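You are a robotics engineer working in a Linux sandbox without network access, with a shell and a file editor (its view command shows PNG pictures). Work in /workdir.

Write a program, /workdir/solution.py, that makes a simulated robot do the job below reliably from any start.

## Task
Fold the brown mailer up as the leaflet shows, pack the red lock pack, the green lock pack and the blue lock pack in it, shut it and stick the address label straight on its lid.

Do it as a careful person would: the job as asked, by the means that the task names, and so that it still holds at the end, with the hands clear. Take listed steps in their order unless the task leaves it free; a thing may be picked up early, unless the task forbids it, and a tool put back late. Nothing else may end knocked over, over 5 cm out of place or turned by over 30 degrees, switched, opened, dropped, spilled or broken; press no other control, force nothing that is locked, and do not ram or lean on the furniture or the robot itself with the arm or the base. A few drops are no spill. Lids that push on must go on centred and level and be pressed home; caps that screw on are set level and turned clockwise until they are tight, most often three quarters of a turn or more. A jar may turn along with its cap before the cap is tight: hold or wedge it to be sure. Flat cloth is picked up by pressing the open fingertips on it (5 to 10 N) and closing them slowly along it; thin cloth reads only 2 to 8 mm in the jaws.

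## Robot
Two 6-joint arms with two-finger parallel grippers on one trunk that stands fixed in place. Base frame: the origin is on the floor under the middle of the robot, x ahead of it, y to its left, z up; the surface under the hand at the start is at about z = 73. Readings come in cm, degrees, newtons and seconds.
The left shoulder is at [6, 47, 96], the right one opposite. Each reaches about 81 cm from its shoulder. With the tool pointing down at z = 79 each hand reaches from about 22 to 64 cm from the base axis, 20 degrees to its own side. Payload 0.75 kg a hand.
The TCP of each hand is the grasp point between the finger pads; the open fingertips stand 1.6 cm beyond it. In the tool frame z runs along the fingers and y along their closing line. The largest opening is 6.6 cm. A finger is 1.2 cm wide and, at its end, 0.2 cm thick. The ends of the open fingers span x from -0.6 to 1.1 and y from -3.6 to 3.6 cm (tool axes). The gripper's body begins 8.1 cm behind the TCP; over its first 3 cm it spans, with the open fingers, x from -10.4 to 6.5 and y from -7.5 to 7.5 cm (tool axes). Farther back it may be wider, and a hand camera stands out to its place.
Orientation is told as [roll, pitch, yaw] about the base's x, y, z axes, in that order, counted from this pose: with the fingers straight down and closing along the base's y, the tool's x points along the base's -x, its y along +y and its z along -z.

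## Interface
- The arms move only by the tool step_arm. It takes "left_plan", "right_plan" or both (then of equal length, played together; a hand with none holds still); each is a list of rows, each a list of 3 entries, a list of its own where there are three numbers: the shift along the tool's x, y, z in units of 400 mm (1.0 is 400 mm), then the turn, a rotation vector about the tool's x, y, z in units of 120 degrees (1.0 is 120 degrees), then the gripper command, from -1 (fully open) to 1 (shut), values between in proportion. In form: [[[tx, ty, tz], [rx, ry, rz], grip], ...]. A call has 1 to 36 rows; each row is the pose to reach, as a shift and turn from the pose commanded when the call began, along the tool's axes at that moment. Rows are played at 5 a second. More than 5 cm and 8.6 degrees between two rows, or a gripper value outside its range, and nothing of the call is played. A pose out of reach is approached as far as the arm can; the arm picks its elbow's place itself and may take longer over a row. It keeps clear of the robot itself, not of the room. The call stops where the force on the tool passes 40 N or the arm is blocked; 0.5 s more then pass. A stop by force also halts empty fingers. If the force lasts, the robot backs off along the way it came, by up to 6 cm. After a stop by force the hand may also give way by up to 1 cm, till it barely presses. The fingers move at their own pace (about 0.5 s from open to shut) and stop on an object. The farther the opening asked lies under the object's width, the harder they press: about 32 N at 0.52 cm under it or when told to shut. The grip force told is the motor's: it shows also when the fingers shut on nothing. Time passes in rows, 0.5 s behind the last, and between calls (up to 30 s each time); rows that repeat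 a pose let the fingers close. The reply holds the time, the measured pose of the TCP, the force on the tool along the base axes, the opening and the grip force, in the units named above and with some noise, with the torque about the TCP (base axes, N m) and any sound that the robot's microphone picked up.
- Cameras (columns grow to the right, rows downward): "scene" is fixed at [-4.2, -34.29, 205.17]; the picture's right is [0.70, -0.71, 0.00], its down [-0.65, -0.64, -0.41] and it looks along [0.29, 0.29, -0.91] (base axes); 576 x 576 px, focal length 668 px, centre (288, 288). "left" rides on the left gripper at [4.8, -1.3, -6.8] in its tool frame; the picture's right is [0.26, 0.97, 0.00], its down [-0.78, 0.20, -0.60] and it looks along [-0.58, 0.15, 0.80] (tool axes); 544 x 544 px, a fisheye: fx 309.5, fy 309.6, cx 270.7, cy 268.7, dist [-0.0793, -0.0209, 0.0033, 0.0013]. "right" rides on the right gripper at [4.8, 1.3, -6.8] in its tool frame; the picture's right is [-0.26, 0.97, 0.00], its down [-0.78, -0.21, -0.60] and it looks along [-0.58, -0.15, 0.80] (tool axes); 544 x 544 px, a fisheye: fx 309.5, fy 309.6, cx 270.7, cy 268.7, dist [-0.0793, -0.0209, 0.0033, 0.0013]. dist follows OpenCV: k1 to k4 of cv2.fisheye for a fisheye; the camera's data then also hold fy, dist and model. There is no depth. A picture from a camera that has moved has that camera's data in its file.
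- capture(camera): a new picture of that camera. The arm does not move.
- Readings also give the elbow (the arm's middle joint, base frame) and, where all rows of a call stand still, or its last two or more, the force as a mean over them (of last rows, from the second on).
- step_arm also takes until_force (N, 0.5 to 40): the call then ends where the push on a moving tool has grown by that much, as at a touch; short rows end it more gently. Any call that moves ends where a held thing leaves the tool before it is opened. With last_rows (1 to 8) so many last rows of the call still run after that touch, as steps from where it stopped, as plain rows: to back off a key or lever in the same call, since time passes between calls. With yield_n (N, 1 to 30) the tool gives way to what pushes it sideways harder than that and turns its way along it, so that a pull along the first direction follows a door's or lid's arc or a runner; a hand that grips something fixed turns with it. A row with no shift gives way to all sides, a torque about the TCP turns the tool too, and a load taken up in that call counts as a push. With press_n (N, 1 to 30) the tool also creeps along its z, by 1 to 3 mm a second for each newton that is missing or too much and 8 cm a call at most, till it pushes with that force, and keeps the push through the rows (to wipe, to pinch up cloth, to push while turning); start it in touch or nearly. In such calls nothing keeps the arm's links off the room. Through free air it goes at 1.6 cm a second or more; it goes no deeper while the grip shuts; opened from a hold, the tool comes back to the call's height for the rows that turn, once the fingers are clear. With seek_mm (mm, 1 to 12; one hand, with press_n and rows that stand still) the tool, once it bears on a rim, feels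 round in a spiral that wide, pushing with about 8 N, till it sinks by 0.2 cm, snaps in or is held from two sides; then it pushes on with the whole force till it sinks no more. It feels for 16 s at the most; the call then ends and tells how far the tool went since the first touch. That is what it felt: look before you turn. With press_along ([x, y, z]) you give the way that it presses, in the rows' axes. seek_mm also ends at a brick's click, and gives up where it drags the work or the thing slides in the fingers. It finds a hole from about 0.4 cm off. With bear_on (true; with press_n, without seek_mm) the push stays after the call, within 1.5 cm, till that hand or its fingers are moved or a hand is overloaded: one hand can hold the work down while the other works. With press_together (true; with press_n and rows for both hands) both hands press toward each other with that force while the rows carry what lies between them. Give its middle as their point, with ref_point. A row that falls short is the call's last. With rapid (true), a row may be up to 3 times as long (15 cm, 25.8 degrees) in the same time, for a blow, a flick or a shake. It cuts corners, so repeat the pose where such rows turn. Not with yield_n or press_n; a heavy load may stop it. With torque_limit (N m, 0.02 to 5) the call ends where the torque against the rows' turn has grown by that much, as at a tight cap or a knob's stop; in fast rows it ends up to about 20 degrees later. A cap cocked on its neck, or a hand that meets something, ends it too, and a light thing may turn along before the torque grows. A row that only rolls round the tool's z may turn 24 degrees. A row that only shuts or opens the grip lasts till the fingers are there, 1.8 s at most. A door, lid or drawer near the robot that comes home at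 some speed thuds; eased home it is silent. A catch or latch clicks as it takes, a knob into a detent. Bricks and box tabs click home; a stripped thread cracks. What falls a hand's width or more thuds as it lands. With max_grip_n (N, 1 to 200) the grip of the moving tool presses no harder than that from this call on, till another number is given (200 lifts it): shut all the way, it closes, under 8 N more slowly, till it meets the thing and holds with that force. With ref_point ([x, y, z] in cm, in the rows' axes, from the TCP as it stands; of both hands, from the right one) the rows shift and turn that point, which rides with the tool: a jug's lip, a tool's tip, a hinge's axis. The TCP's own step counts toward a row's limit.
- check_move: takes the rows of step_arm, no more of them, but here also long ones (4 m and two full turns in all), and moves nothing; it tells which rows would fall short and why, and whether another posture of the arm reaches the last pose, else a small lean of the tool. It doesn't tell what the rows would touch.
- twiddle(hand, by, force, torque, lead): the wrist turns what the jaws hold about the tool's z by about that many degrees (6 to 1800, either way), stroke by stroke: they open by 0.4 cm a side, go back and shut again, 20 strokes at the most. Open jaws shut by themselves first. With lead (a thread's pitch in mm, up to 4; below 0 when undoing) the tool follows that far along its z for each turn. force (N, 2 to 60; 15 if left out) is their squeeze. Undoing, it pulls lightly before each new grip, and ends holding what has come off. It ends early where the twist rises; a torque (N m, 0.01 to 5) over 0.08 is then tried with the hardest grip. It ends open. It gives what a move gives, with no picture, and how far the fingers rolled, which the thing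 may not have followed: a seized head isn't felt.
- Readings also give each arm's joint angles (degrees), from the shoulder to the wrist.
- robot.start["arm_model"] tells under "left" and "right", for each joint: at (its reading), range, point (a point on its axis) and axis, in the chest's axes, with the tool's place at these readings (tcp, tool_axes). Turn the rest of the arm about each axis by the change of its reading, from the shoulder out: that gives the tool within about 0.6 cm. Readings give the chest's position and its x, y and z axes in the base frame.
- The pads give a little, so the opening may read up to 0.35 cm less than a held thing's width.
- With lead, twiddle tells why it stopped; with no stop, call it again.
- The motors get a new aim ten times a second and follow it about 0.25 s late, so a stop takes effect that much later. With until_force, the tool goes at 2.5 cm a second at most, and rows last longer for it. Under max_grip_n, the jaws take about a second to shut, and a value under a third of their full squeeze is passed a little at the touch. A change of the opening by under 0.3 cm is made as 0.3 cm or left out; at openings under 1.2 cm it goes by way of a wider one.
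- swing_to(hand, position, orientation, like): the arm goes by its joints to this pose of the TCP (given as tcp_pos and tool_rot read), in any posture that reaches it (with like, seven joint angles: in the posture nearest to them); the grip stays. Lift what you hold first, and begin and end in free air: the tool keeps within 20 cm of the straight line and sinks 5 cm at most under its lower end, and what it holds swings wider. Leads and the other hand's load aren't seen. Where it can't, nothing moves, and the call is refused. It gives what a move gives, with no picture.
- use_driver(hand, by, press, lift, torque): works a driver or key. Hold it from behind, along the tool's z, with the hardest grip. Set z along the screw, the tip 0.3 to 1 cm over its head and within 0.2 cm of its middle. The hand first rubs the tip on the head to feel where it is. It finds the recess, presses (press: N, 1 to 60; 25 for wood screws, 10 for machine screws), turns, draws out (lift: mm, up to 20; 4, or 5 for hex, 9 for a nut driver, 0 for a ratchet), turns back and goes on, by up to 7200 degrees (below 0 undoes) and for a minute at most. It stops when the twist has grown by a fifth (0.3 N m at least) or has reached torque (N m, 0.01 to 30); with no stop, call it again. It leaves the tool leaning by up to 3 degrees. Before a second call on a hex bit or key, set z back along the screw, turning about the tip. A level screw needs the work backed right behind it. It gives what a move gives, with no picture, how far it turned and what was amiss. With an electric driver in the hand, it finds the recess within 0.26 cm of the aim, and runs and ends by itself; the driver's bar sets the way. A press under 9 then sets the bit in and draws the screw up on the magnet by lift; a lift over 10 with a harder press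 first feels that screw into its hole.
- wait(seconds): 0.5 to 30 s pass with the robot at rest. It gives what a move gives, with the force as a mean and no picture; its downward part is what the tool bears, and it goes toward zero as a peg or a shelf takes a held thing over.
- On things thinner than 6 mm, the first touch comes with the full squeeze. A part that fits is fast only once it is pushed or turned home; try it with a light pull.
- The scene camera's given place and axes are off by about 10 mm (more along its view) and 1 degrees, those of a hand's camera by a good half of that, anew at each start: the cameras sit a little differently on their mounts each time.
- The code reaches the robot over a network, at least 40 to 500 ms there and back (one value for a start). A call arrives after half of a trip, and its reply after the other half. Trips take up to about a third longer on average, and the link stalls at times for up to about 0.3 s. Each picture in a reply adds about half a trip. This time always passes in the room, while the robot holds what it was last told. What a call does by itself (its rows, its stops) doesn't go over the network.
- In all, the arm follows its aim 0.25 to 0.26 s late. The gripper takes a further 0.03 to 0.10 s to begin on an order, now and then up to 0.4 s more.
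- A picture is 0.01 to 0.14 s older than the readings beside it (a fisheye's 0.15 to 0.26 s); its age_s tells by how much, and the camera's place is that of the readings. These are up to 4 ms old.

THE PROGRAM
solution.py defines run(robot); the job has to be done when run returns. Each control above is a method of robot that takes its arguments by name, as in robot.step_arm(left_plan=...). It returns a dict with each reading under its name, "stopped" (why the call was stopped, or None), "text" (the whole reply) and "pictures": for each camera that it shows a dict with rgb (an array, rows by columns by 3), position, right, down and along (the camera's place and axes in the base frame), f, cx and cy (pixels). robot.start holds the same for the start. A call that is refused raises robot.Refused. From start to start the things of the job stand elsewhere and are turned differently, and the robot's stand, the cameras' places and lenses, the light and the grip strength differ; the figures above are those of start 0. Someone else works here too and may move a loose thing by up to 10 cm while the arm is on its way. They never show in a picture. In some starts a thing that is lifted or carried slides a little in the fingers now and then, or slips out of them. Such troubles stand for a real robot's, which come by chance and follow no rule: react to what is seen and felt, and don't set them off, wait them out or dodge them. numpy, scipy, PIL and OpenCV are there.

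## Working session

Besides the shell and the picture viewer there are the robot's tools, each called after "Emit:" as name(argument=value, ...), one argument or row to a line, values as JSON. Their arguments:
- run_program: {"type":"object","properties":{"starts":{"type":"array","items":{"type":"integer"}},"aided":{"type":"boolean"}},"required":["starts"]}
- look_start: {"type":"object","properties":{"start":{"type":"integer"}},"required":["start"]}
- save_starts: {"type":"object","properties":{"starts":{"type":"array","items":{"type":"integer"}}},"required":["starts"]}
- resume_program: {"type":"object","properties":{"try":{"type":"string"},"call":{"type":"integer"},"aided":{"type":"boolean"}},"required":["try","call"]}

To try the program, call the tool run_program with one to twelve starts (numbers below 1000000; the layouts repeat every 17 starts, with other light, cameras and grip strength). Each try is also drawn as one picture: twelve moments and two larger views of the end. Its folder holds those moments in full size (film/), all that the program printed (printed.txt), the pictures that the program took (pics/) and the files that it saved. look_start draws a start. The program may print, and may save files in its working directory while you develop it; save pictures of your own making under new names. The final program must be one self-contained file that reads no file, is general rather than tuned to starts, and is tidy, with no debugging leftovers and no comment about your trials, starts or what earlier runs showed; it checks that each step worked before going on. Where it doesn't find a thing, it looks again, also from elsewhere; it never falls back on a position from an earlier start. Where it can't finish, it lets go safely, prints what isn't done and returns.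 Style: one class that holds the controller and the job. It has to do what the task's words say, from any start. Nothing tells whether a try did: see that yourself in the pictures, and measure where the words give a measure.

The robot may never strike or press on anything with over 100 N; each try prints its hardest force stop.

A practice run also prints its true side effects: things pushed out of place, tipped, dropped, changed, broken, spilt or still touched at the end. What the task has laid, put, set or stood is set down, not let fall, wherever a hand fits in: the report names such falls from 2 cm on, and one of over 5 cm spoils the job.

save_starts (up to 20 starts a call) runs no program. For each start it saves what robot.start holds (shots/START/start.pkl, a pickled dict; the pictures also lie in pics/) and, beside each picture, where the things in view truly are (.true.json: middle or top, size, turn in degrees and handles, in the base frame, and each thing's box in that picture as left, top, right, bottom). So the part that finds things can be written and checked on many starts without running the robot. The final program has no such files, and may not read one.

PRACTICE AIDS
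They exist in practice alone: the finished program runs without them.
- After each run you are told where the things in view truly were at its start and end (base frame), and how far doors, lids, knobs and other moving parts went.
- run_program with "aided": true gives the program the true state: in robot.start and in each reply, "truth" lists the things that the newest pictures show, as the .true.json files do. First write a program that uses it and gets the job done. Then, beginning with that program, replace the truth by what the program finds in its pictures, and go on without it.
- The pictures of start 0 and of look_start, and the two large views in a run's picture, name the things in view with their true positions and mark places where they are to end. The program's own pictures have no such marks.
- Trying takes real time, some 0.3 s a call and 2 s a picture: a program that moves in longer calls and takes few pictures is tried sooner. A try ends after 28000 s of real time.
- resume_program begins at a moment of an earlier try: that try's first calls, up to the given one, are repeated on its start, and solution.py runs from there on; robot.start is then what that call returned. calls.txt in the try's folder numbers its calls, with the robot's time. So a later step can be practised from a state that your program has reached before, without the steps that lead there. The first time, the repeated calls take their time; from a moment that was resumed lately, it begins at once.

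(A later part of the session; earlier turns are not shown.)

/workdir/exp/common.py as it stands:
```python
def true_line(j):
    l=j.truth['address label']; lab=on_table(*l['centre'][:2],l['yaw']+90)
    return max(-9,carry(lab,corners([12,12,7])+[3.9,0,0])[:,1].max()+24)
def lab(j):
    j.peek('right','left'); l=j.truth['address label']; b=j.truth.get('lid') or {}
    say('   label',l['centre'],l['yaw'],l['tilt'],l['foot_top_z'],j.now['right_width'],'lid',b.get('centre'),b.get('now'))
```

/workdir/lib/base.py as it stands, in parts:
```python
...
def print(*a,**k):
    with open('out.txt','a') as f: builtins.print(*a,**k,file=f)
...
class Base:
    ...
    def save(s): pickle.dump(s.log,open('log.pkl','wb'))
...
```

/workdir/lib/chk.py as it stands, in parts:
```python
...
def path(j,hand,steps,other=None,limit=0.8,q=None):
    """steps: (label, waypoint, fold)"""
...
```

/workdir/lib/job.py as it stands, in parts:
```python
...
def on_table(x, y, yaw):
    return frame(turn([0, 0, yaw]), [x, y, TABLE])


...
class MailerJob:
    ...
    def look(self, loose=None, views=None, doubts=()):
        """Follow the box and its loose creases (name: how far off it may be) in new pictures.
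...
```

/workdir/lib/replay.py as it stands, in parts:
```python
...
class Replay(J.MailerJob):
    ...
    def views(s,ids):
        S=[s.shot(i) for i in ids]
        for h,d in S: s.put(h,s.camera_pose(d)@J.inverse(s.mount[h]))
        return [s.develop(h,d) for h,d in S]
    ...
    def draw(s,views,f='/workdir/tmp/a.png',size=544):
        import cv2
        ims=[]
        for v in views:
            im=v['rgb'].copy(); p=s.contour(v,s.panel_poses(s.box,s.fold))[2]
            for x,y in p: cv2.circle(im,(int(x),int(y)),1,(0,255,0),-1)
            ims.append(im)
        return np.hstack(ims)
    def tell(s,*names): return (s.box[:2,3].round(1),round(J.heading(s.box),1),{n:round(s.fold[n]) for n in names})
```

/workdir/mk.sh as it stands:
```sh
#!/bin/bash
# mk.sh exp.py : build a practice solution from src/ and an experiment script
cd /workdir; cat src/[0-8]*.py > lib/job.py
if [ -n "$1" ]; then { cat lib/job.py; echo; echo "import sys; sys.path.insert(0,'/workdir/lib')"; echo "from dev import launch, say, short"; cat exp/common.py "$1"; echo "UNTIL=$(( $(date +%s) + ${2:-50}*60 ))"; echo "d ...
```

View /workdir/tmp/a.png

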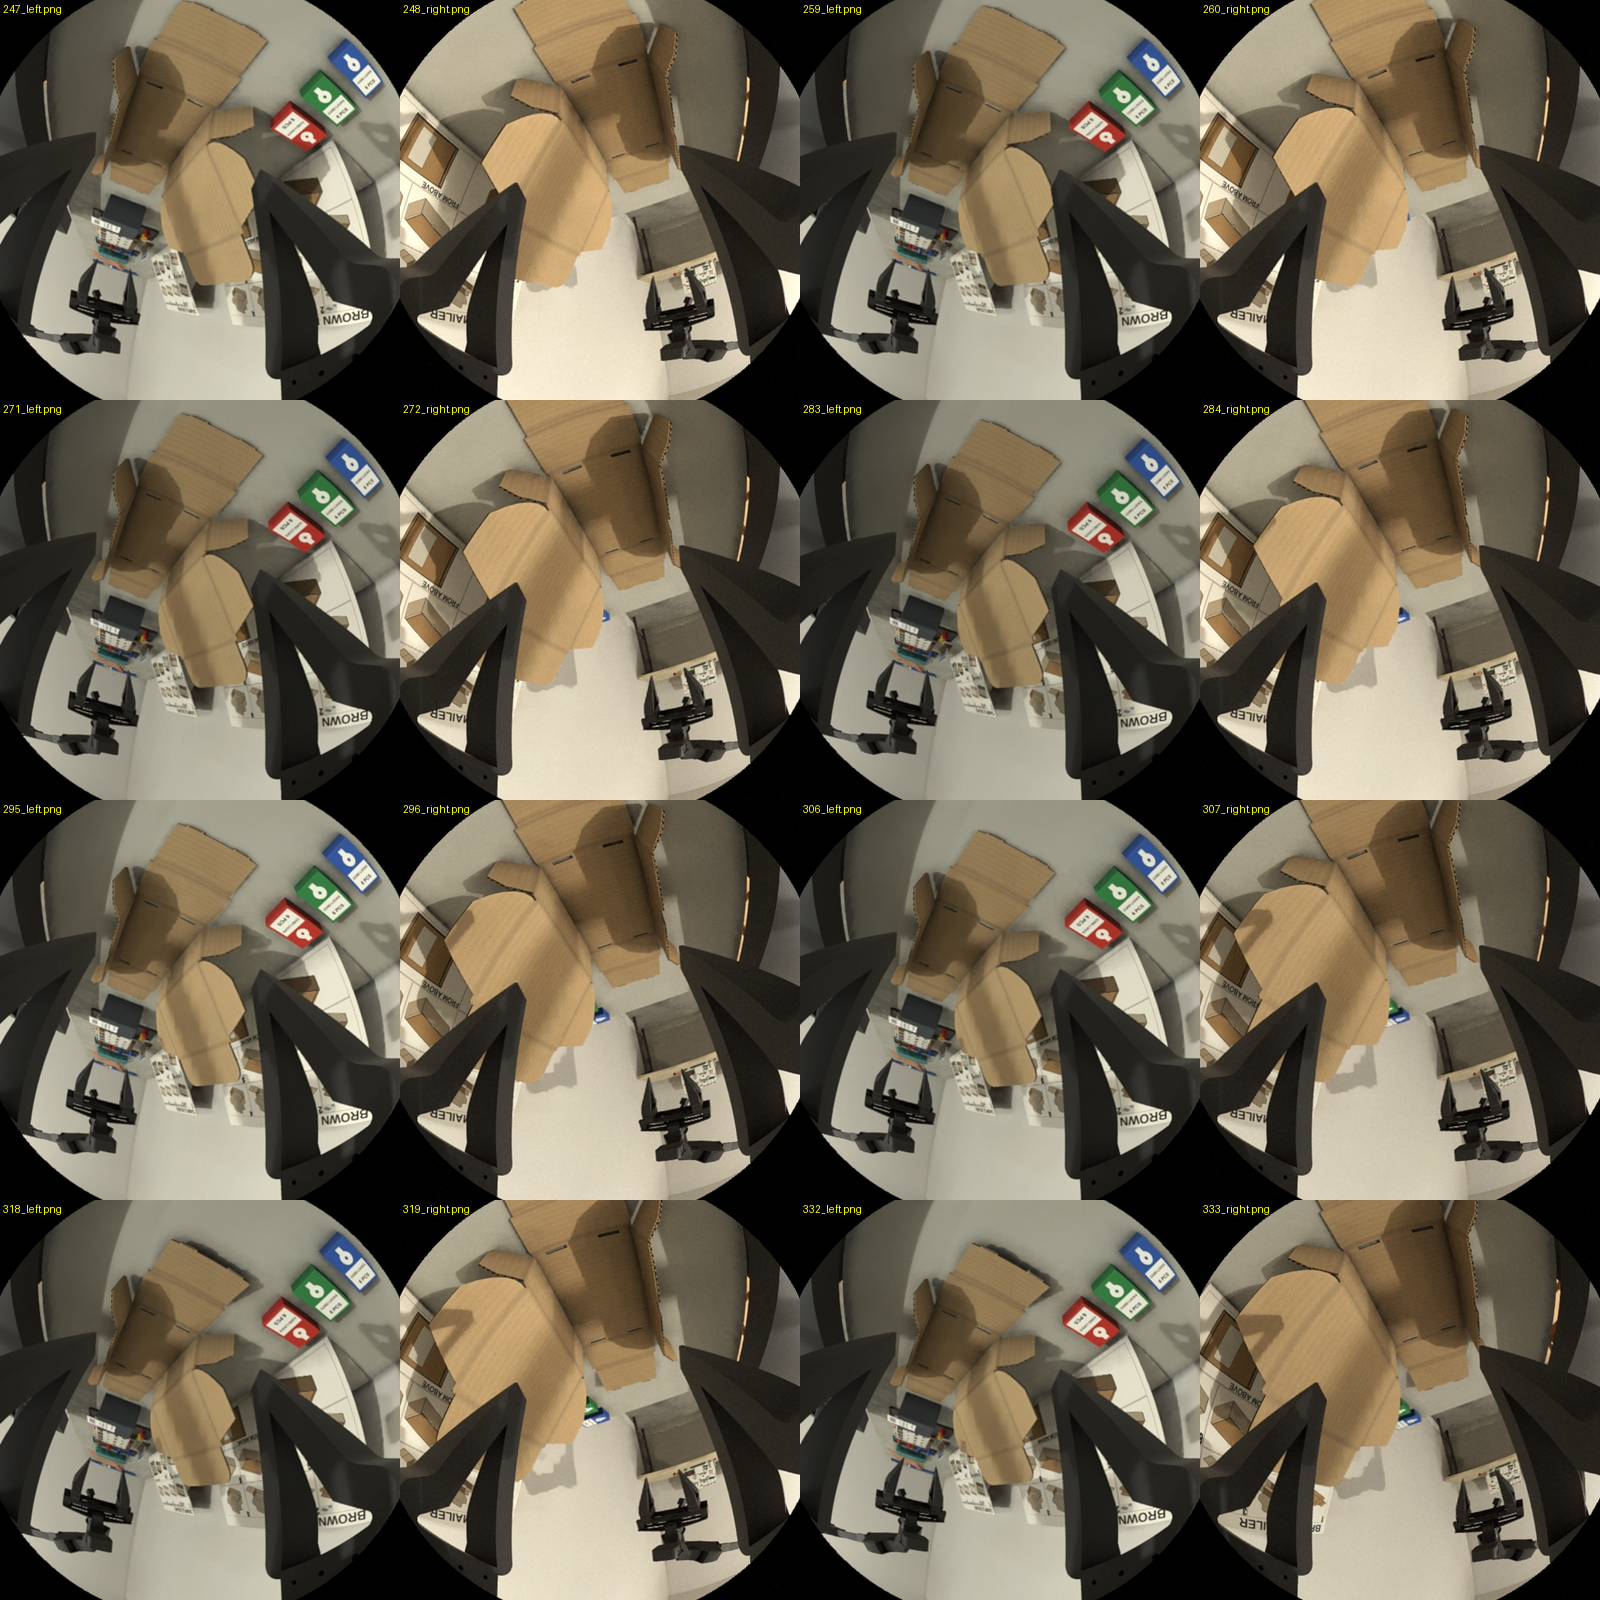

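```bash
cd /workdir && ./mk.sh >/dev/null 2>&1; cat > tmp/r8.py <<'E'
import sys; sys.path.insert(0,'/workdir/lib')
from replay import *
from job import *
builtins.say=lambda *a:None
j=Replay('105_114')
j.fold.update({'front':88,'back':92,'lid':-25,'left wing':15,'left back ear':-35,'right back ear':-35,'left front ear':-15,'right front ear':-15})
j.box=on_table(31,0,0)
V=j.views([202,203]); j.look({'back': 70, 'lid': 30, 'left back ear': 35, 'right back ear': 35, 'left wing': 8, 'front': 5},V); print(j.tell('back','lid'))
j.box=on_table(37.5,0,0)
ims=[]
for i in (210,222,235,247,259,271,283,295,306,318,332,346,356,367):
    V=j.views([i,i+1]); j.look({'left inner':8,'right inner':8,'back':4},V); print(i,j.tell('left inner','left top','left outer','right inner','back'))
    if i in (222,235,295,318): ims.append(j.draw(V[:1]))
Image.fromarray(np.vstack([np.hstack(ims[:2]),np.hstack(ims[2:])])).save('tmp/a.png')
E
python3 tmp/r8.py; grep -h "catch\|roll" runs/099_*/printed.txt runs/100_*/printed.txt | head -150 | paste - - | awk '{print}' | head -80
```

```text
adjust True
(array([30.9,  1.1]), np.float64(1.5), {'back': 93, 'lid': -28})
210 (array([37.6,  1. ]), np.float64(-1.7), {'left inner': 1, 'left top': 0, 'left outer': 0, 'right inner': -1, 'back': 87})
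222 (array([37.9,  0. ]), np.float64(-2.1), {'left inner': 1, 'left top': 0, 'left outer': 0, 'right inner': -1, 'back': 86})
235 (array([38.1, -0.7]), np.float64(-2.7), {'left inner': 1, 'left top': 0, 'left outer': 0, 'right inner': -2, 'back': 86})
247 (array([38.3, -1.6]), np.float64(-3.1), {'left inner': 1, 'left top': 0, 'left outer': 0, 'right inner': -1, 'back': 85})
259 (array([38.5, -2.4]), np.float64(-3.7), {'left inner': 1, 'left top': 0, 'left outer': 0, 'right inner': -1, 'back': 85})
271 (array([38.8, -3.3]), np.float64(-4.2), {'left inner': 0, 'left top': 0, 'left outer': 0, 'right inner': -1, 'back': 84})
283 (array([39. , -4.2]), np.float64(-4.6), {'left inner': 0, 'left top': 0, 'left outer': 0, 'right inner': -1, 'back': 84})
295 (array([39.3, -5.1]), np.float64(-5.1), {'left inner': 1, 'left top': 0, 'left outer': 0, 'right inner': -1, 'back': 84})
306 (array([39.5, -6.1]), np.float64(-5.7), {'left inner': 0, 'left top': 0, 'left outer': 0, 'right inner': -1, 'back': 83})
318 (array([39.5, -6.8]), np.float64(-7.0), {'left inner': 14, 'left top': 0, 'left outer': 0, 'right inner': -1, 'back': 83})
332 (array([40. , -7.2]), np.float64(-6.4), {'left inner': 15, 'left top': 0, 'left outer': 0, 'right inner': 0, 'back': 83})
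346 (array([40.5, -8.4]), np.float64(-6.7), {'left inner': 15, 'left top': 0, 'left outer': 0, 'right inner': 2, 'back': 82})
356 (array([40.5, -8.6]), np.float64(-6.6), {'left inner': 15, 'left top': 0, 'left outer': 0, 'right inner': 0, 'back': 82})
367 (array([40.9, -9.1]), np.float64(-7.4), {'left inner': 15, 'left top': 0, 'left outer': 0, 'right inner': -1, 'back': 82})
```

View /workdir/tmp/a.png

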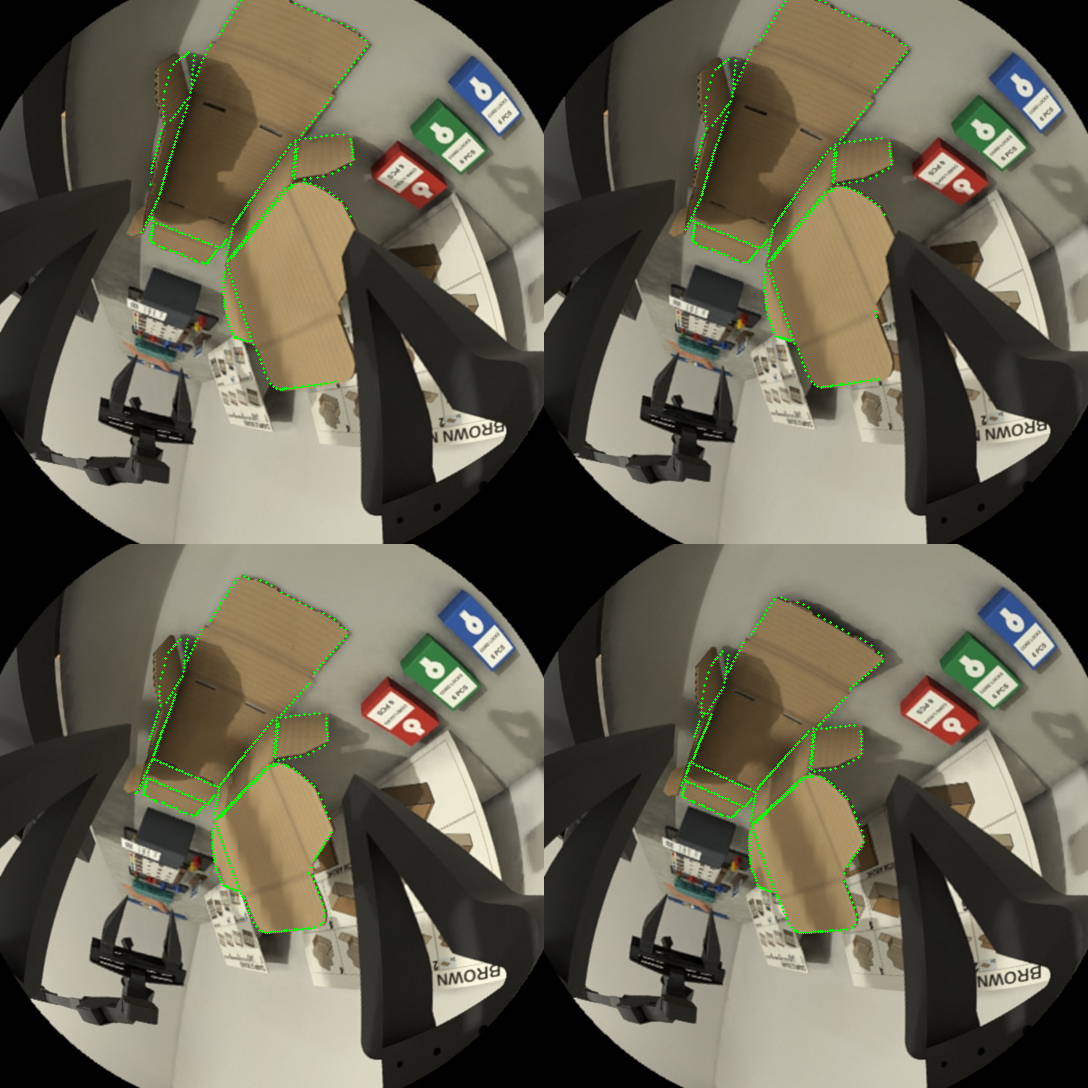

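```bash
cd /workdir && ls runs | grep -E '^(09[5-9]|100)_' | tr '\n' ' '; ls runs/100_*/ | head -30; for d in runs/099_* runs/100_*; do echo $d; cat $d/*.txt $d/*.log 2>/dev/null | grep -E "catch|  roll" | paste - - | sed 's/  */ /g'; done | head -120; cat lib/dev.py | head -80
```

```text
095_start1 095_start11 095_start14 095_start15 095_start19 095_start22 095_start23 095_start26 095_start29 095_start3 095_start7 095_start8 096_start14 096_start18 096_start20 096_start22 096_start26 096_start8 097_start34 097_start35 097_start37 097_start40 097_start41 097_start42 097_start43 097_start44 097_start45 097_start47 097_start48 097_start49 098_start34 098_start35 098_start37 098_start40 098_start41 098_start43 098_start44 098_start45 098_start47 098_start49 098_start53 098_start56 099_start35 099_start40 099_start41 099_start44 099_start45 099_start47 099_start49 099_start55 099_start59 099_start63 099_start65 099_start67 100_start68 100_start69 100_start70 100_start71 100_start72 100_start73 100_start74 100_start75 100_start76 100_start77 100_start78 100_start84 runs/100_start68/:
calls.txt
film
film.png
log.pkl
marks.pkl
out.txt
pics
printed.txt
solution.py
trace.pkl

runs/100_start69/:
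calls.txt
film
film.png
log.pkl
marks.pkl
out.txt
pics
printed.txt
solution.py
trace.pkl

runs/100_start70/:
calls.txt
film
film.png
log.pkl
marks.pkl
runs/099_start35
 catch 7 6.04 9.0 1.5	 roll 38 True 5.74
 catch 8 6.07 6.4 1.6	 roll 40 True 5.97
 catch 7 5.91 9.3 1.3	 roll 44 True 5.81
 catch 7 5.81 6.3 1.6	 roll 44 True 5.64
 catch 7 5.81 9.0 1.2	 roll 44 True 5.81
 catch 7 5.78 6.9 1.5	 roll 44 True 5.64
runs/099_start40
 catch 7 6.06 8.6 1.7	 roll 35 True 5.8
 catch 8 6.31 8.6 1.5	 roll 40 False 4.37
 catch 7 5.8 6.4 1.7	 roll 44 True 5.78
 catch 7 5.96 5.8 1.6	 roll 44 True 5.84
 catch 7 5.91 8.1 1.5	 roll 44 True 5.66
runs/099_start41
 catch 7 5.92 9.4 1.8	 roll 38 True 5.65
 catch 8 6.01 9.5 1.7	 roll 40 True 5.96
 catch 7 5.86 8.8 1.8	 roll 44 True 5.82
 catch 7 5.8 7.8 1.2	 roll 44 False 4.43
 catch 8 5.8 8.5 1.7	 roll 44 True 5.78
runs/099_start44
 catch 7 5.66 4.3 1.8	 roll 32 True 5.43
 catch 7 5.55 8.7 1.5	 roll 29 True 5.24
 catch 8 6.23 9.3 1.5	 roll 40 False 4.48
 catch 9 6.12 8.2 1.2	 roll 40 False 4.48
 catch 7 6.19 6.2 1.7	 roll 40 False 4.41
 catch 10 6.16 8.0 1.4	 roll 40 False 4.64
 catch 8 6.19 9.6 1.6	 roll 40 True 6.12
 catch 7 5.7 7.4 1.8	 roll 44 True 5.7
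 catch 7 6.08 7.0 1.2	 roll 44 False 4.33
 catch 8 6.04 9.4 1.2	 roll 44 False 4.64
 catch 6 5.74 7.0 1.3	 roll 44 True 5.59
runs/099_start45
 catch 7 5.77 5.3 0.9	 roll 38 True 5.49
 catch 8 6.12 6.1 1.4	 roll 40 True 6.12
 catch 7 5.77 7.7 1.0	 roll 44 False 4.62
 catch 8 5.84 7.5 0.9	 roll 44 True 5.81
 catch 7 5.71 5.7 1.8	 roll 44 True 5.71
runs/099_start47
 catch 7 5.87 9.3 2.0	 roll 38 True 4.24
 catch 8 6.01 5.7 0.8	 roll 40 False 4.45
 catch 9 5.96 9.4 1.0	 roll 40 False 4.61
 catch 7 5.92 9.2 2.2	 roll 44 True 5.82
 catch 7 5.96 8.8 1.7	 roll 44 False 4.33
 catch 8 6.02 4.6 1.8	 roll 44 True 5.87
runs/099_start49
 catch 7 6.12 8.2 2.0	 roll 32 True 5.88
 catch 8 6.24 8.4 1.1	 roll 40 False 4.51
 catch 9 6.0 6.7 1.1	 roll 40 True 5.98
 catch 7 5.93 9.5 2.0	 roll 44 True 5.83
 catch 7 5.88 9.0 1.8	 roll 44 True 5.83
runs/099_start55
 catch 7 5.82 4.7 1.1	 roll 35 True 5.6
 catch 8 6.05 5.1 1.4	 roll 40 False 4.4
 catch 9 5.99 8.0 1.6	 roll 40 True 5.96
 catch 7 5.8 4.2 1.3	 roll 44 True 5.77
 catch 7 6.13 4.0 1.6	 roll 44 True 5.96
runs/099_start59
 catch 7 6.2 7.3 1.2	 roll 38 True 5.85
 catch 8 5.92 7.0 1.2	 roll 40 True 5.9
 catch 7 6.1 6.4 1.2	 roll 44 True 5.95
 catch 7 5.97 5.2 1.4	 roll 44 True 5.85
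 catch 7 5.88 6.6 1.7	 roll 44 True 5.67
runs/099_start63
 catch 7 6.08 7.3 1.6	 roll 35 True 5.67
 catch 8 5.9 8.8 1.2	 roll 40 True 5.88
 catch 7 6.11 7.6 1.4	 roll 44 True 5.82
 catch 7 5.77 6.9 1.3	 roll 44 True 5.75
 catch 7 5.86 7.1 1.7	 roll 44 False 4.45
 catch 8 6.2 6.9 1.6	 roll 44 True 6.01
runs/099_start65
 catch 7 5.8 9.4 1.1	 roll 35 True 5.52
 catch 8 5.98 8.8 1.0	 roll 40 False 4.51
 catch 9 5.82 8.1 1.3	 roll 40 True 5.8
 catch 7 5.8 8.5 1.2	 roll 44 True 5.77
 catch 7 6.16 6.9 1.6	 roll 44 True 5.91
runs/099_start67
 catch 7 6.16 4.7 1.1	 roll 38 True 5.76
 catch 8 5.9 8.0 1.6	 roll 40 True 5.87
 catch 7 6.08 7.0 1.4	 roll 44 True 5.9
 catch 7 6.08 7.4 1.5	 roll 44 False 4.5
 catch 8 6.05 5.1 1.5	 roll 44 True 5.9
runs/100_start68
 catch 7 5.93 8.9 1.2	 roll 35 True 5.69
 catch 8 5.95 9.3 1.3	 roll 40 True 5.93
 catch 7 5.95 8.9 1.3	 roll 44 True 5.83
 catch 7 6.02 6.9 1.4	 roll 44 True 5.88
 catch 7 6.07 6.9 1.5	 roll 36 True 5.78
runs/100_start69
 catch 7 5.93 8.9 1.4	 roll 38 True 5.66
 catch 8 6.16 7.6 1.4	 roll 40 True 6.12
 catch 7 5.73 8.0 1.5	 roll 44 True 5.73
 catch 7 5.73 5.7 1.2	 roll 44 False 4.29
 catch 8 5.77 8.0 1.3	 roll 43 True 5.77
 catch 7 5.73 7.8 1.5	 roll 47 True 5.73
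 catch 7 5.69 7.8 1.5	 roll 47 True 5.66
runs/100_start70
 catch 7 6.03 4.6 1.5	 roll 38 True 5.74
 catch 8 5.94 7.9 1.4	 roll 40 False 4.44
 catch 9 5.99 7.5 1.4	 roll 36 True 5.98
 catch 7 6.02 6.1 1.4	 roll 44 True 5.87
 catch 7 5.85 7.6 1.6	 roll 44 True 5.81
 catch 7 5.8 6.7 1.7	 roll 37 True 5.64
runs/100_start71
 catch 7 5.77 7.5 1.8	 roll 38 True 5.54
 catch 8 5.58 8.9 1.5	 roll 40 False 4.33
 catch 9 5.62 9.7 1.4	 roll 35 True 5.58
 catch 7 5.93 4.5 1.5	 roll 44 False 4.45
 catch 8 6.01 4.7 1.7	 roll 44 True 5.77
 catch 7 5.77 7.8 1.3	 roll 44 True 5.77
 catch 7 5.69 7.1 1.3	 roll 36 True 5.69
runs/100_start72
 catch 7 6.18 6.7 1.0	 roll 35 True 5.89
 catch 8 6.08 7.4 1.8	 roll 40 False 4.4
 catch 9 5.86 7.3 2.0	 roll 33 True 5.86
 catch 7 5.91 7.2 1.3	 roll 44 True 5.83
 catch 7 6.13 4.4 1.7	 roll 44 True 5.94
runs/100_start73
 catch 7 6.12 6.7 1.4	 roll 38 True 5.81
 catch 8 6.23 6.9 1.3	 roll 40 True 6.12
 catch 7 5.74 6.9 1.7	 roll 44 True 5.74
"""Practice harness: logging, truth, resuming."""
import pickle, glob, copy, builtins, time, traceback, numpy as np
from scipy.spatial.transform import Rotation
np.set_printoptions(precision=2,suppress=True,linewidth=200)
def say(*a):
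    with open('out.txt','a') as f: builtins.print(*a,file=f)
SKIP=('at','watch','wanted','truth','trace','robot','now','panel_map','rim_panel','rim_point','rim_along','rings','log','marks')
SHORT={'front wall':'front','back wall':'back','tuck flap':'tuck','lid wing':'wing','outer wall':'outer','wall top':'top','inner wall':'inner'}
def short(n):
    n=n.replace('brown mailer ','')
    for k,v in SHORT.items(): n=n.replace(k,v)
    return n
class Proxy:
    def __init__(s,r): s.r=r; s.start=r.start; s.Refused=r.Refused; s.calls=0; s.last=None; s.job=None
    def __getattr__(s,k):
        f=getattr(s.r,k)
        def g(**kw):
            if time.time()>s.until: raise TimeoutError('real time is up')
            o=f(**kw); s.calls+=1; s.last=o
            if 'clock' in o: s.reading=o
            for t in o.get('truth') or []: s.job.truth[short(t['name'])]=t
            if k!='capture':
                extra=[l[:170] for l in o['text'].split('\n') if l.strip() and not l.startswith(('clock','left_','right_','chest','left joints','right joints','stops so'))]
                if extra and k!='check_move': say(f'   !{s.calls} [{o.get("clock")}]',*extra)
            return o
        return g
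def harness(Job,G):
    class Dev(Job):
        def __init__(s,robot):
            p=Proxy(robot); p.job=s; s.truth={}; s.log=[]; s.trace=[]; s.marks=[]; s.stage=None; s.verbose=False; s.wanted=[]; s.watch=None
            if robot.start.get('clock',0)>0:
                s.robot=p; s.now=robot.start; s.prepare_blank(); key=s.key(); best=None
                for f in sorted(glob.glob('/workdir/runs/*/marks.pkl')):
                    for k,calls,st in pickle.load(open(f,'rb')):
                        d=np.abs(k-key).max()
                        if best is None or d<=best[0]+1e-9: best=(d,calls,st,f)
                s.swing=np.eye(4); s.clicks=0; s.force={h:np.zeros(3) for h in G['SIDE']}; s.bend={h:np.zeros(6) for h in G['SIDE']}; s.__dict__.update(best[2]); p.calls=best[1]; say('resumed',round(best[0],2),best[3][14:-10],s.stage)
            else: super().__init__(p)
            for t in robot.start.get('truth') or []: s.truth[short(t['name'])]=t
        def play(s,rows,*a,**kw):
            if s.verbose:
                cmd={}
                for h in rows[0]:
                    q=s.joints(h); cmd[h]=[]
                    for r in rows: q=s.solve(h,r[h][0],q); cmd[h].append(q)
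            ok=super().play(rows,*a,**kw)
            s.check(rows)
            if s.watch: s.watch()
            if s.verbose: s.trace.append(dict(ok=ok,cmd=cmd,q={h:s.joints(h) for h in cmd},aim=dict(s.aim),sag=dict(s.sag),slack=dict(s.slack),F={h:s.now[h+'_contact_force']+s.now[h+'_torque'] for h in cmd}))
            return ok
        def lead(s,hand,pose,force):
            c=super().lead(hand,pose,force); s.wanted.append((hand,pose,G['apart'](s.aimed(hand),pose))); return c
        def check(s,rows):
            worst={}; n=len(rows[0])
            for i,(h,p,(d,a)) in enumerate(s.wanted):
                if h not in rows[0]: continue
                w=rows[min(i//n,len(rows)-1)][h][1]; B=s.hand_blocks(w); P=G['carry'](p,np.concatenate(B)); body=P[np.concatenate(B)[:,2]<0]
                for k,v in (('reach',d+a/5-0.15),('table',73.5-body[:,2].min()),('platform',np.minimum(19.5-P[:,0],85.2-P[:,2]).max()),('leaflet',np.minimum(P[:,0]-60.5-0.3*(P[:,2]-73),20-P[:,1]).max())):
                    if v>0: worst[h[0]+' '+k]=round(float(max(v,worst.get(h[0]+' '+k,0))),1)
            if worst: say(f'   ?{s.robot.calls}',worst)
            s.wanted=[]
        def key(s): return np.r_[s.now['clock'],s.now['left_tcp_pos'],s.now['right_tcp_pos'],s.now['left_tool_rot'],s.now['right_tool_rot']]
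        def mark(s,name):
            if 'clock' not in (s.robot.last or {'clock':0}): s.now=s.robot.wait(seconds=0.5)
            s.stage=name; say(f'== {name} @{s.robot.calls} t={s.now["clock"]} {time.strftime("%H:%M")}')
            s.marks.append((s.key(),s.robot.calls,copy.deepcopy({k:v for k,v in s.__dict__.items() if k not in SKIP})))
            pickle.dump(s.marks,open('marks.pkl','wb'))
        def picture(s,hand,tag=''):
            o=s.robot.capture(camera=hand); shot=o['pictures'][hand]
            s.log.append(dict(known={k:v['now'] for k,v in s.truth.items() if 'now' in v},cam=hand,tag=tag or s.stage,pic=shot,truth=o.get('truth'),now={k:v for k,v in s.now.items() if k not in('pictures','truth','arm_model','text')},
                state=copy.deepcopy({k:v for k,v in s.__dict__.items() if k not in SKIP})))
            return s.develop(hand,shot) if hand!='scene' else None
        def peek(s,*cams,tag=''):
            fresh={}
            for c in cams:
                s.picture(c,tag); fresh.update({short(t['name']):t for t in s.log[-1]['truth'] or []})
            b=s.truth.get('brown mailer') or dict(centre=[],yaw=-90,tilt='')
            say(f'  pic{len(s.log)-1} {tag}:',', '.join(f"{k.replace('right ','R').replace('left ','L')} {t['now']:.0f}" for k,t in fresh.items() if 'now' in t and (abs(t['now'])>0.5)),'| box',*b['centre'],b['yaw']+90,'tilt',b['tilt'])
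        def look(s,loose=None,views=None,doubts=()):
            n=len(s.log)-len(views or []); super().look(loose,views,doubts); b=s.truth.get('brown mailer'); T={}
```

```bash
cd /workdir && for d in runs/098_* runs/099_* runs/100_*; do grep -B4 -A6 "roll.* False" $d/out.txt | grep -E "catch|roll|look|!" | sed 's/  */ /g' | cut -c1-170 | sed "s#^#${d:5} #"; done | head -150
```

```text
098_start35  look30 [37. 0.7] -0.3 err [ 0.2 -0.2 -0.3]
098_start35  catch 8 6.27 9.2 1.6
098_start35  roll 40 False 4.65
098_start35  look32 [37.6 1. ] -1.0 err [ 0. -0.1 -0. ] front 15/None back 32/None
098_start37  look23 [27.6 0.6] 1.4 err [ 0.1 -0.4 0.4]
098_start37  catch 7 6.01 5.8 1.5
098_start37  roll 38 False 3.74
098_start37  look25 [27.8 0.3] 1.0 err [ 0.1 -0.4 1. ] Lwing 12/13 back 0/None
098_start37  catch 8 5.94 9.2 1.6
098_start37  roll 35 True 5.52
098_start37  look27 [27.9 -0.1] -0.4 err [ 0.2 -0.4 0.6] Lwing 23/25 back 0/None
098_start43  look48 [32. 1.4] 0.9 err [-0.1 -0.4 -0.1]
098_start43  look50 [36.9 1.4] 1.6 err [-0.2 -0.4 0.6]
098_start43  catch 7 5.51 9.1 1.1
098_start43  roll 44 False 4.52
098_start43  look52 [37. 0.8] 1.2 err [-0.3 -0.5 0.2] Linner 0/0 back 83/None
098_start43  catch 8 5.81 6.9 1.2
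098_start43  roll 44 False 4.45
098_start43  look54 [37.2 0.6] 1.1 err [-0.2 -0.3 0.1] Linner 13/14 back 83/None
098_start43  catch 7 5.81 8.4 1.3
098_start43  roll 44 True 5.78
098_start43  look56 [37.4 1.3] 1.2 err [-0.2 -0.3 0.2] Rinner 13/14 back 83/None
098_start44  look34 [37.4 -1.7] -1.6 err [-0.4 -0.1 -0.6]
098_start44  catch 8 6.42 7.1 1.8
098_start44  roll 40 False 4.6
098_start44  look36 [37.8 -1.3] -1.6 err [-0.6 0. -0.6] front 2/None back 30/None
098_start44  catch 9 6.27 8.7 1.4
098_start44  roll 40 False 4.48
098_start44  look38 [38.4 -1. ] -1.7 err [-0.6 0. -0.7] front 2/None back 30/None
098_start44  catch 7 6.31 9.5 1.5
098_start44  roll 40 False 4.41
098_start44  look40 [39.3 -0.7] -2.3 err [-0.5 0. -0.3] front 9/None back 30/None
098_start44  catch 10 6.12 8.5 1.5
098_start44  roll 40 True 5.93
098_start44  look42 [39.8 -0.5] -3.3 err [-0.6 0.1 -0.3] front 20/None back 30/None
098_start47  look47 [33.7 1.4] 0.4 err [-0.3 -0.4 0.4]
098_start47  look49 [37.7 1.4] 0.1 err [-0.2 -0.4 0.1]
098_start47  catch 7 5.81 9.2 1.9
098_start47  roll 44 False 4.56
098_start47  look51 [37.7 1.1] 0.0 err [-0.2 -0.5 0. ] Linner 1/1 back 83/None
098_start47  catch 8 5.85 9.1 2.0
098_start47  !212 [452.6] stopped in row 7 (left hand): the held thing left the tool; the commanded pose is now the measured one
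098_start47  roll 44 False 4.28
098_start47  look53 [37.9 0.6] 0.1 err [-0.2 -0.6 0.1] Linner 1/1 back 82/None
098_start47  catch 6 5.82 6.8 2.0
098_start47  roll 44 True 5.81
098_start47  look55 [38. 0.1] -0.5 err [-0.2 -0.5 -0.5] Linner 15/15 back 82/None
098_start53  look30 [36.7 1.2] -0.2 err [ 0. -0. 0.8]
098_start53  look32 [37.9 1.1] 0.5 err [ 0.1 -0. 0.5]
098_start53  catch 8 6.23 7.3 1.3
098_start53  roll 40 False 4.42
098_start53  look34 [38.4 1.1] -0.7 err [-0.1 -0.1 0.3] front 10/None back 31/None
098_start53  catch 9 5.93 8.9 1.5
098_start53  roll 40 True 5.91
098_start53  look36 [38.7 1.2] -1.2 err [-0.1 -0.2 0.8] front 21/None back 31/None
099_start40  look30 [37.3 0.8] 2.0 err [ 0. -0.3 -0. ] back 29/None lid 2/None
099_start40  catch 8 6.31 8.6 1.5
099_start40  roll 40 False 4.37
099_start40  look32 [37.9 1.1] 1.7 err [-0. -0.3 -0.3] front 15/None back 28/None
099_start41  roll 44 True 5.82
099_start41  look49 [37. 0.3] -0.2 err [ 0.7 -0.1 0.8] Linner 17/18 back 89/None
099_start41  catch 7 5.8 7.8 1.2
099_start41  roll 44 False 4.43
099_start41  look51 [37.1 0.8] 0.2 err [ 0.7 -0. 1.2] Rinner 1/2 back 88/None
099_start41  catch 8 5.8 8.5 1.7
099_start41  roll 44 True 5.78
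099_start41  look53 [37.2 1.4] 0.8 err [0.7 0.1 0.8] Rinner 17/18 back 88/None
099_start44  look32 [37.9 -1.6] 1.1 err [-0.6 0. -0.9] back 30/None lid 1/None
099_start44  catch 8 6.23 9.3 1.5
099_start44  roll 40 False 4.48
099_start44  look34 [38.4 -1.3] 1.0 err [-0.6 0.1 -1. ] front 2/None back 30/None
099_start44  catch 9 6.12 8.2 1.2
099_start44  roll 40 False 4.48
099_start44  look36 [39.2 -1.1] 0.3 err [-0.5 0. -0.7] front 3/None back 29/None
099_start44  catch 7 6.19 6.2 1.7
099_start44  roll 40 False 4.41
099_start44  look38 [40. -0.8] -0.2 err [-0.5 0. -0.2] front 4/None back 30/None
099_start44  catch 10 6.16 8.0 1.4
099_start44  roll 40 False 4.64
099_start44  look40 [40.7 -0.5] -0.6 err [-0.6 -0. -0.6] front 8/None back 32/None
099_start44  catch 8 6.19 9.6 1.6
099_start44  roll 40 True 6.12
099_start44  look42 [41.4 -0.7] -4.0 err [-0.5 0. -1. ] front 18/None back 33/None
099_start44  roll 44 True 5.7
099_start44  look56 [37.5 -2.2] 2.0 err [-0.5 0.1 -1. ] Linner 17/18 back 89/None
099_start44  catch 7 6.08 7.0 1.2
099_start44  roll 44 False 4.33
099_start44  look58 [37.7 -1.8] 2.2 err [-0.6 0.2 -0.8] Rinner -0/1 back 88/None
099_start44  catch 8 6.04 9.4 1.2
099_start44  roll 44 False 4.64
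099_start44  look60 [37.6 -1.4] 2.9 err [-0.6 0.1 -0.1] Rinner 12/14 back 88/None
099_start44  catch 6 5.74 7.0 1.3
099_start44  roll 44 True 5.59
099_start44  look62 [37.7 -1. ] 3.2 err [-0.5 0.1 -0.8] Rinner 25/26 back 87/None
099_start45  look43 [37.2 1.2] -2.3 err [ 0.4 -0.1 -0.3] back 89/None lid -32/None
099_start45  catch 7 5.77 7.7 1.0
099_start45  roll 44 False 4.62
099_start45  look45 [37.3 0.8] -2.7 err [ 0.4 -0.1 0.3] Linner 6/7 back 88/None
099_start45  catch 8 5.84 7.5 0.9
099_start45  roll 44 True 5.81
099_start45  look47 [37.3 0.3] -3.4 err [ 0.5 -0.1 -0.4] Linner 21/20 back 88/None
099_start47  look30 [37.5 1.2] -1.6 err [-0.2 -0.6 0.4] back 30/None lid 2/None
099_start47  catch 8 6.01 5.7 0.8
099_start47  roll 40 False 4.45
099_start47  look32 [38. 1.4] -1.7 err [-0.2 -0.6 0.3] front 2/None back 30/None
099_start47  catch 9 5.96 9.4 1.0
099_start47  roll 40 False 4.61
099_start47  look34 [38.5 1.8] -2.3 err [-0.2 -0.5 -0.3] front 11/None back 29/None
099_start47  roll 44 True 5.82
099_start47  look50 [37.8 0.4] -2.5 err [-0.3 -0.5 0.5] Linner 15/16 back 88/None
099_start47  catch 7 5.96 8.8 1.7
099_start47  roll 44 False 4.33
099_start47  look52 [38.1 0.9] -2.5 err [-0.2 -0.5 -0.5] Rinner -0/1 back 88/None
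099_start47  catch 8 6.02 4.6 1.8
099_start47  roll 44 True 5.87
099_start47  look54 [38.2 1.5] -1.8 err [-0.2 -0.5 0.2] Rinner 16/18 back 87/None
099_start49  look31 [38.1 -1.1] -0.4 err [ 0.2 -0.3 -0.4] back 32/None lid 2/None
099_start49  catch 8 6.24 8.4 1.1
099_start49  roll 40 False 4.51
099_start49  look33 [38.7 -0.9] -1.2 err [ 0.2 -0.3 -0.2] front 9/None back 32/None
099_start49  catch 9 6.0 6.7 1.1
099_start49  roll 40 True 5.98
099_start49  look35 [39.4 -0.6] -2.0 err [ 0.2 -0.3 0. ] front 19/None back 31/None
099_start55  look31 [37.2 0.9] 0.7 err [ 0.3 0.3 -0.3] back 30/None lid 2/None
099_start55  catch 8 6.05 5.1 1.4
099_start55  roll 40 False 4.4
099_start55  look33 [37.8 1. ] -0.2 err [ 0.4 0.2 -0.2] front 3/None back 30/None
099_start55  catch 9 5.99 8.0 1.6
099_start55  roll 40 True 5.96
099_start55  look35 [38.2 1.1] -0.5 err [ 0.3 0.2 -0.5] front 18/None back 29/None
099_start63  look49 [36.3 -0.2] -1.3 err [ 0.2 -0. -0.3] Linner 22/22 back 89/None
099_start63  catch 7 5.86 7.1 1.7
099_start63  !217 [504.4] stopped in row 12 (right hand): the held thing left the tool; the commanded pose is now the measured one
099_start63  roll 44 False 4.45
099_start63  look51 [36.5 0.4] -1.1 err [ 0.2 0. -0.1] Rinner 2/4 back 89/None
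099_start63  catch 8 6.2 6.9 1.6
099_start63  roll 44 True 6.01
099_start63  look53 [36.6 1.3] -0.5 err [ 0.2 -0. -0.5] Rinner 18/19 back 88/None
099_start65  look30 [37.1 0.9] -0.3 err [0.1 0.3 0.7] back 32/None lid 2/None
099_start65  catch 8 5.98 8.8 1.0
099_start65  roll 40 False 4.51
099_start65  look32 [37.5 1.1] -0.3 err [0.1 0.3 0.7] front 3/None back 32/None
099_start65  catch 9 5.82 8.1 1.3
099_start65  roll 40 True 5.8
099_start65  look34 [37.8 1.3] -0.5 err [0.1 0.3 0.5] front 19/None back 31/None
099_start67  roll 44 True 5.9
099_start67  look47 [36.5 0.3] -1.1 err [-0.2 -0.2 -0.1] Linner 18/18 back 89/None
099_start67  catch 7 6.08 7.4 1.5
099_start67  roll 44 False 4.5
099_start67  look49 [36.7 0.9] -1.1 err [-0.3 -0.1 -0.1] Rinner -1/0 back 88/None
```

```bash
cd /workdir && cat > tmp/c1.py <<'E'
import sys,glob
for r in ('114','113','115','120'):
    L=[l.split() for l in open(f'runs/105_start{r}/calls.txt') if l[0].isdigit()]
    t=0;row=[];out=[]
    for l in L:
        d=float(l[1])-t;t=float(l[1])
        if l[3]=='capture':
            if row: out.append((l[0],row)); row=[]
        else: row.append(round(d,1))
    print(r)
    for k,row in out:
        if 8<=len(row)<=12 and int(k)<330: print('  ',k,row)
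E
python3 tmp/c1.py; nproc
```

```text
114
   51 [1.2, 1.0, 1.4, 1.0, 0.9, 3.6, 0.8, 1.3, 1.2, 1.2, 8.0, 2.8]
   77 [1.2, 1.0, 1.4, 0.9, 0.8, 6.5, 0.8, 1.2, 1.4, 1.3, 4.0]
   89 [4.1, 0.8, 1.6, 0.9, 1.0, 5.6, 4.1, 1.6, 2.0, 3.7]
   100 [6.7, 1.4, 1.8, 1.3, 3.6, 7.1, 3.4, 2.1, 6.3]
   119 [7.4, 0.8, 1.7, 0.8, 1.0, 5.6, 4.3, 1.6, 2.2, 7.4]
   187 [4.6, 1.7, 0.8, 1.0, 5.7, 4.4, 1.6, 2.3, 4.0]
   199 [4.5, 1.0, 1.6, 0.8, 1.1, 5.6, 4.4, 1.7, 2.2, 4.0]
   210 [4.4, 1.7, 1.0, 1.0, 5.7, 4.4, 1.6, 2.3, 4.0]
   221 [4.5, 1.7, 0.8, 1.0, 5.7, 4.4, 1.7, 2.2, 4.0]
   232 [4.4, 1.7, 0.8, 1.0, 5.7, 4.4, 1.6, 2.3, 4.0]
   243 [4.5, 1.7, 1.0, 1.0, 5.6, 4.5, 1.8, 2.3, 4.0]
   254 [4.5, 1.6, 0.8, 1.1, 5.6, 4.4, 1.7, 2.2, 4.1]
   265 [4.4, 1.7, 1.0, 1.0, 5.6, 4.5, 1.6, 2.3, 4.0]
   276 [4.7, 1.6, 0.9, 1.0, 5.6, 4.5, 1.6, 2.3, 4.0]
   289 [4.5, 0.8, 1.0, 1.6, 0.8, 1.1, 5.6, 4.4, 1.7, 2.3, 4.0]
   302 [4.4, 0.8, 0.9, 1.6, 0.8, 1.1, 5.6, 4.4, 1.7, 2.2, 4.0]
   312 [4.6, 2.3, 0.8, 1.0, 1.3, 1.6, 1.3, 4.3]
   322 [4.7, 2.0, 1.1, 1.0, 2.5, 1.6, 1.2, 4.3]
113
   50 [1.1, 1.1, 1.4, 0.8, 0.8, 3.0, 0.9, 1.2, 1.3, 1.3, 4.6]
   72 [4.0, 0.8, 1.6, 0.8, 1.0, 5.6, 3.8, 1.8, 1.8, 3.4]
   85 [6.6, 1.4, 1.8, 1.2, 3.4, 0.8, 0.8, 7.1, 3.4, 2.0, 6.2]
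   110 [7.3, 1.6, 0.8, 1.0, 5.6, 4.2, 1.6, 2.0, 6.9]
   176 [4.6, 1.6, 0.8, 1.2, 5.6, 4.4, 1.6, 2.2, 4.0]
   187 [4.4, 1.6, 0.8, 1.0, 5.6, 4.4, 1.7, 2.3, 4.1]
   201 [6.7, 1.4, 1.8, 1.2, 3.6, 6.7, 1.8, 2.4, 5.8, 2.0, 2.4, 7.3]
   279 [1.3, 2.1, 0.8, 2.4, 1.0, 0.8, 0.8, 1.2, 1.4, 1.2, 1.2]
   298 [1.6, 2.0, 0.8, 2.2, 1.0, 1.2, 1.4, 1.2, 1.0]
   320 [1.6, 2.0, 0.8, 2.2, 1.0, 0.8, 0.8, 1.2, 1.4, 1.2, 1.2]
115
   50 [1.2, 1.1, 1.5, 0.8, 0.9, 4.3, 0.9, 1.3, 1.8, 1.3, 4.8]
   72 [1.3, 1.1, 1.5, 0.8, 0.9, 6.1, 0.9, 1.3, 1.9, 1.2, 4.1]
   84 [4.2, 0.9, 1.7, 0.9, 1.1, 5.6, 4.1, 1.7, 2.1, 3.9]
   95 [6.8, 1.4, 1.9, 1.3, 4.1, 7.1, 3.5, 2.1, 6.3]
   120 [7.4, 1.7, 0.9, 1.1, 5.6, 4.3, 1.7, 2.2, 6.8]
   192 [4.7, 1.7, 0.8, 1.1, 5.7, 4.5, 1.7, 2.3, 4.1]
   204 [4.6, 0.8, 1.7, 0.9, 1.0, 5.7, 4.5, 1.7, 2.3, 4.1]
   215 [4.5, 1.7, 0.9, 1.0, 5.7, 4.1, 1.7, 2.0, 4.1]
   229 [6.7, 1.5, 1.9, 1.2, 3.7, 6.5, 1.9, 2.5, 6.5, 1.9, 2.6, 7.8]
   305 [1.7, 1.9, 0.9, 2.5, 1.0, 1.3, 2.5, 1.3, 1.3]
   322 [1.2, 1.1, 1.5, 1.1, 0.8, 6.7, 1.1, 0.9, 1.3, 2.3, 1.3, 7.2]
120
   34 [1.2, 1.0, 1.5, 1.0, 0.9, 3.1, 0.8, 1.3, 2.3, 1.2, 8.8, 3.4]
   61 [1.2, 1.1, 1.4, 1.0, 0.9, 4.3, 0.9, 1.2, 1.5, 1.3, 4.5]
   90 [4.2, 0.9, 1.6, 0.9, 1.1, 5.6, 4.1, 1.7, 2.0, 3.9]
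   101 [6.7, 1.5, 1.8, 1.3, 3.9, 7.1, 3.5, 2.0, 6.4]
   126 [7.4, 1.7, 0.9, 1.1, 5.7, 4.2, 1.7, 2.1, 6.8]
   137 [7.3, 1.7, 0.8, 1.1, 5.7, 3.8, 1.7, 1.8, 6.9]
   202 [4.6, 1.7, 0.9, 1.1, 1.2, 4.5, 1.7, 2.2, 4.1]
   213 [4.5, 1.7, 0.8, 1.2, 5.7, 4.4, 1.9, 2.3, 4.0]
   227 [6.9, 1.5, 1.8, 1.3, 3.6, 6.4, 1.9, 2.2, 5.5, 1.9, 2.5, 7.3]
   300 [1.4, 1.8, 0.9, 2.8, 1.1, 1.2, 1.3, 1.2, 1.3]
   319 [1.4, 1.8, 0.9, 2.2, 1.1, 1.4, 2.1, 1.2, 1.3]
2
```

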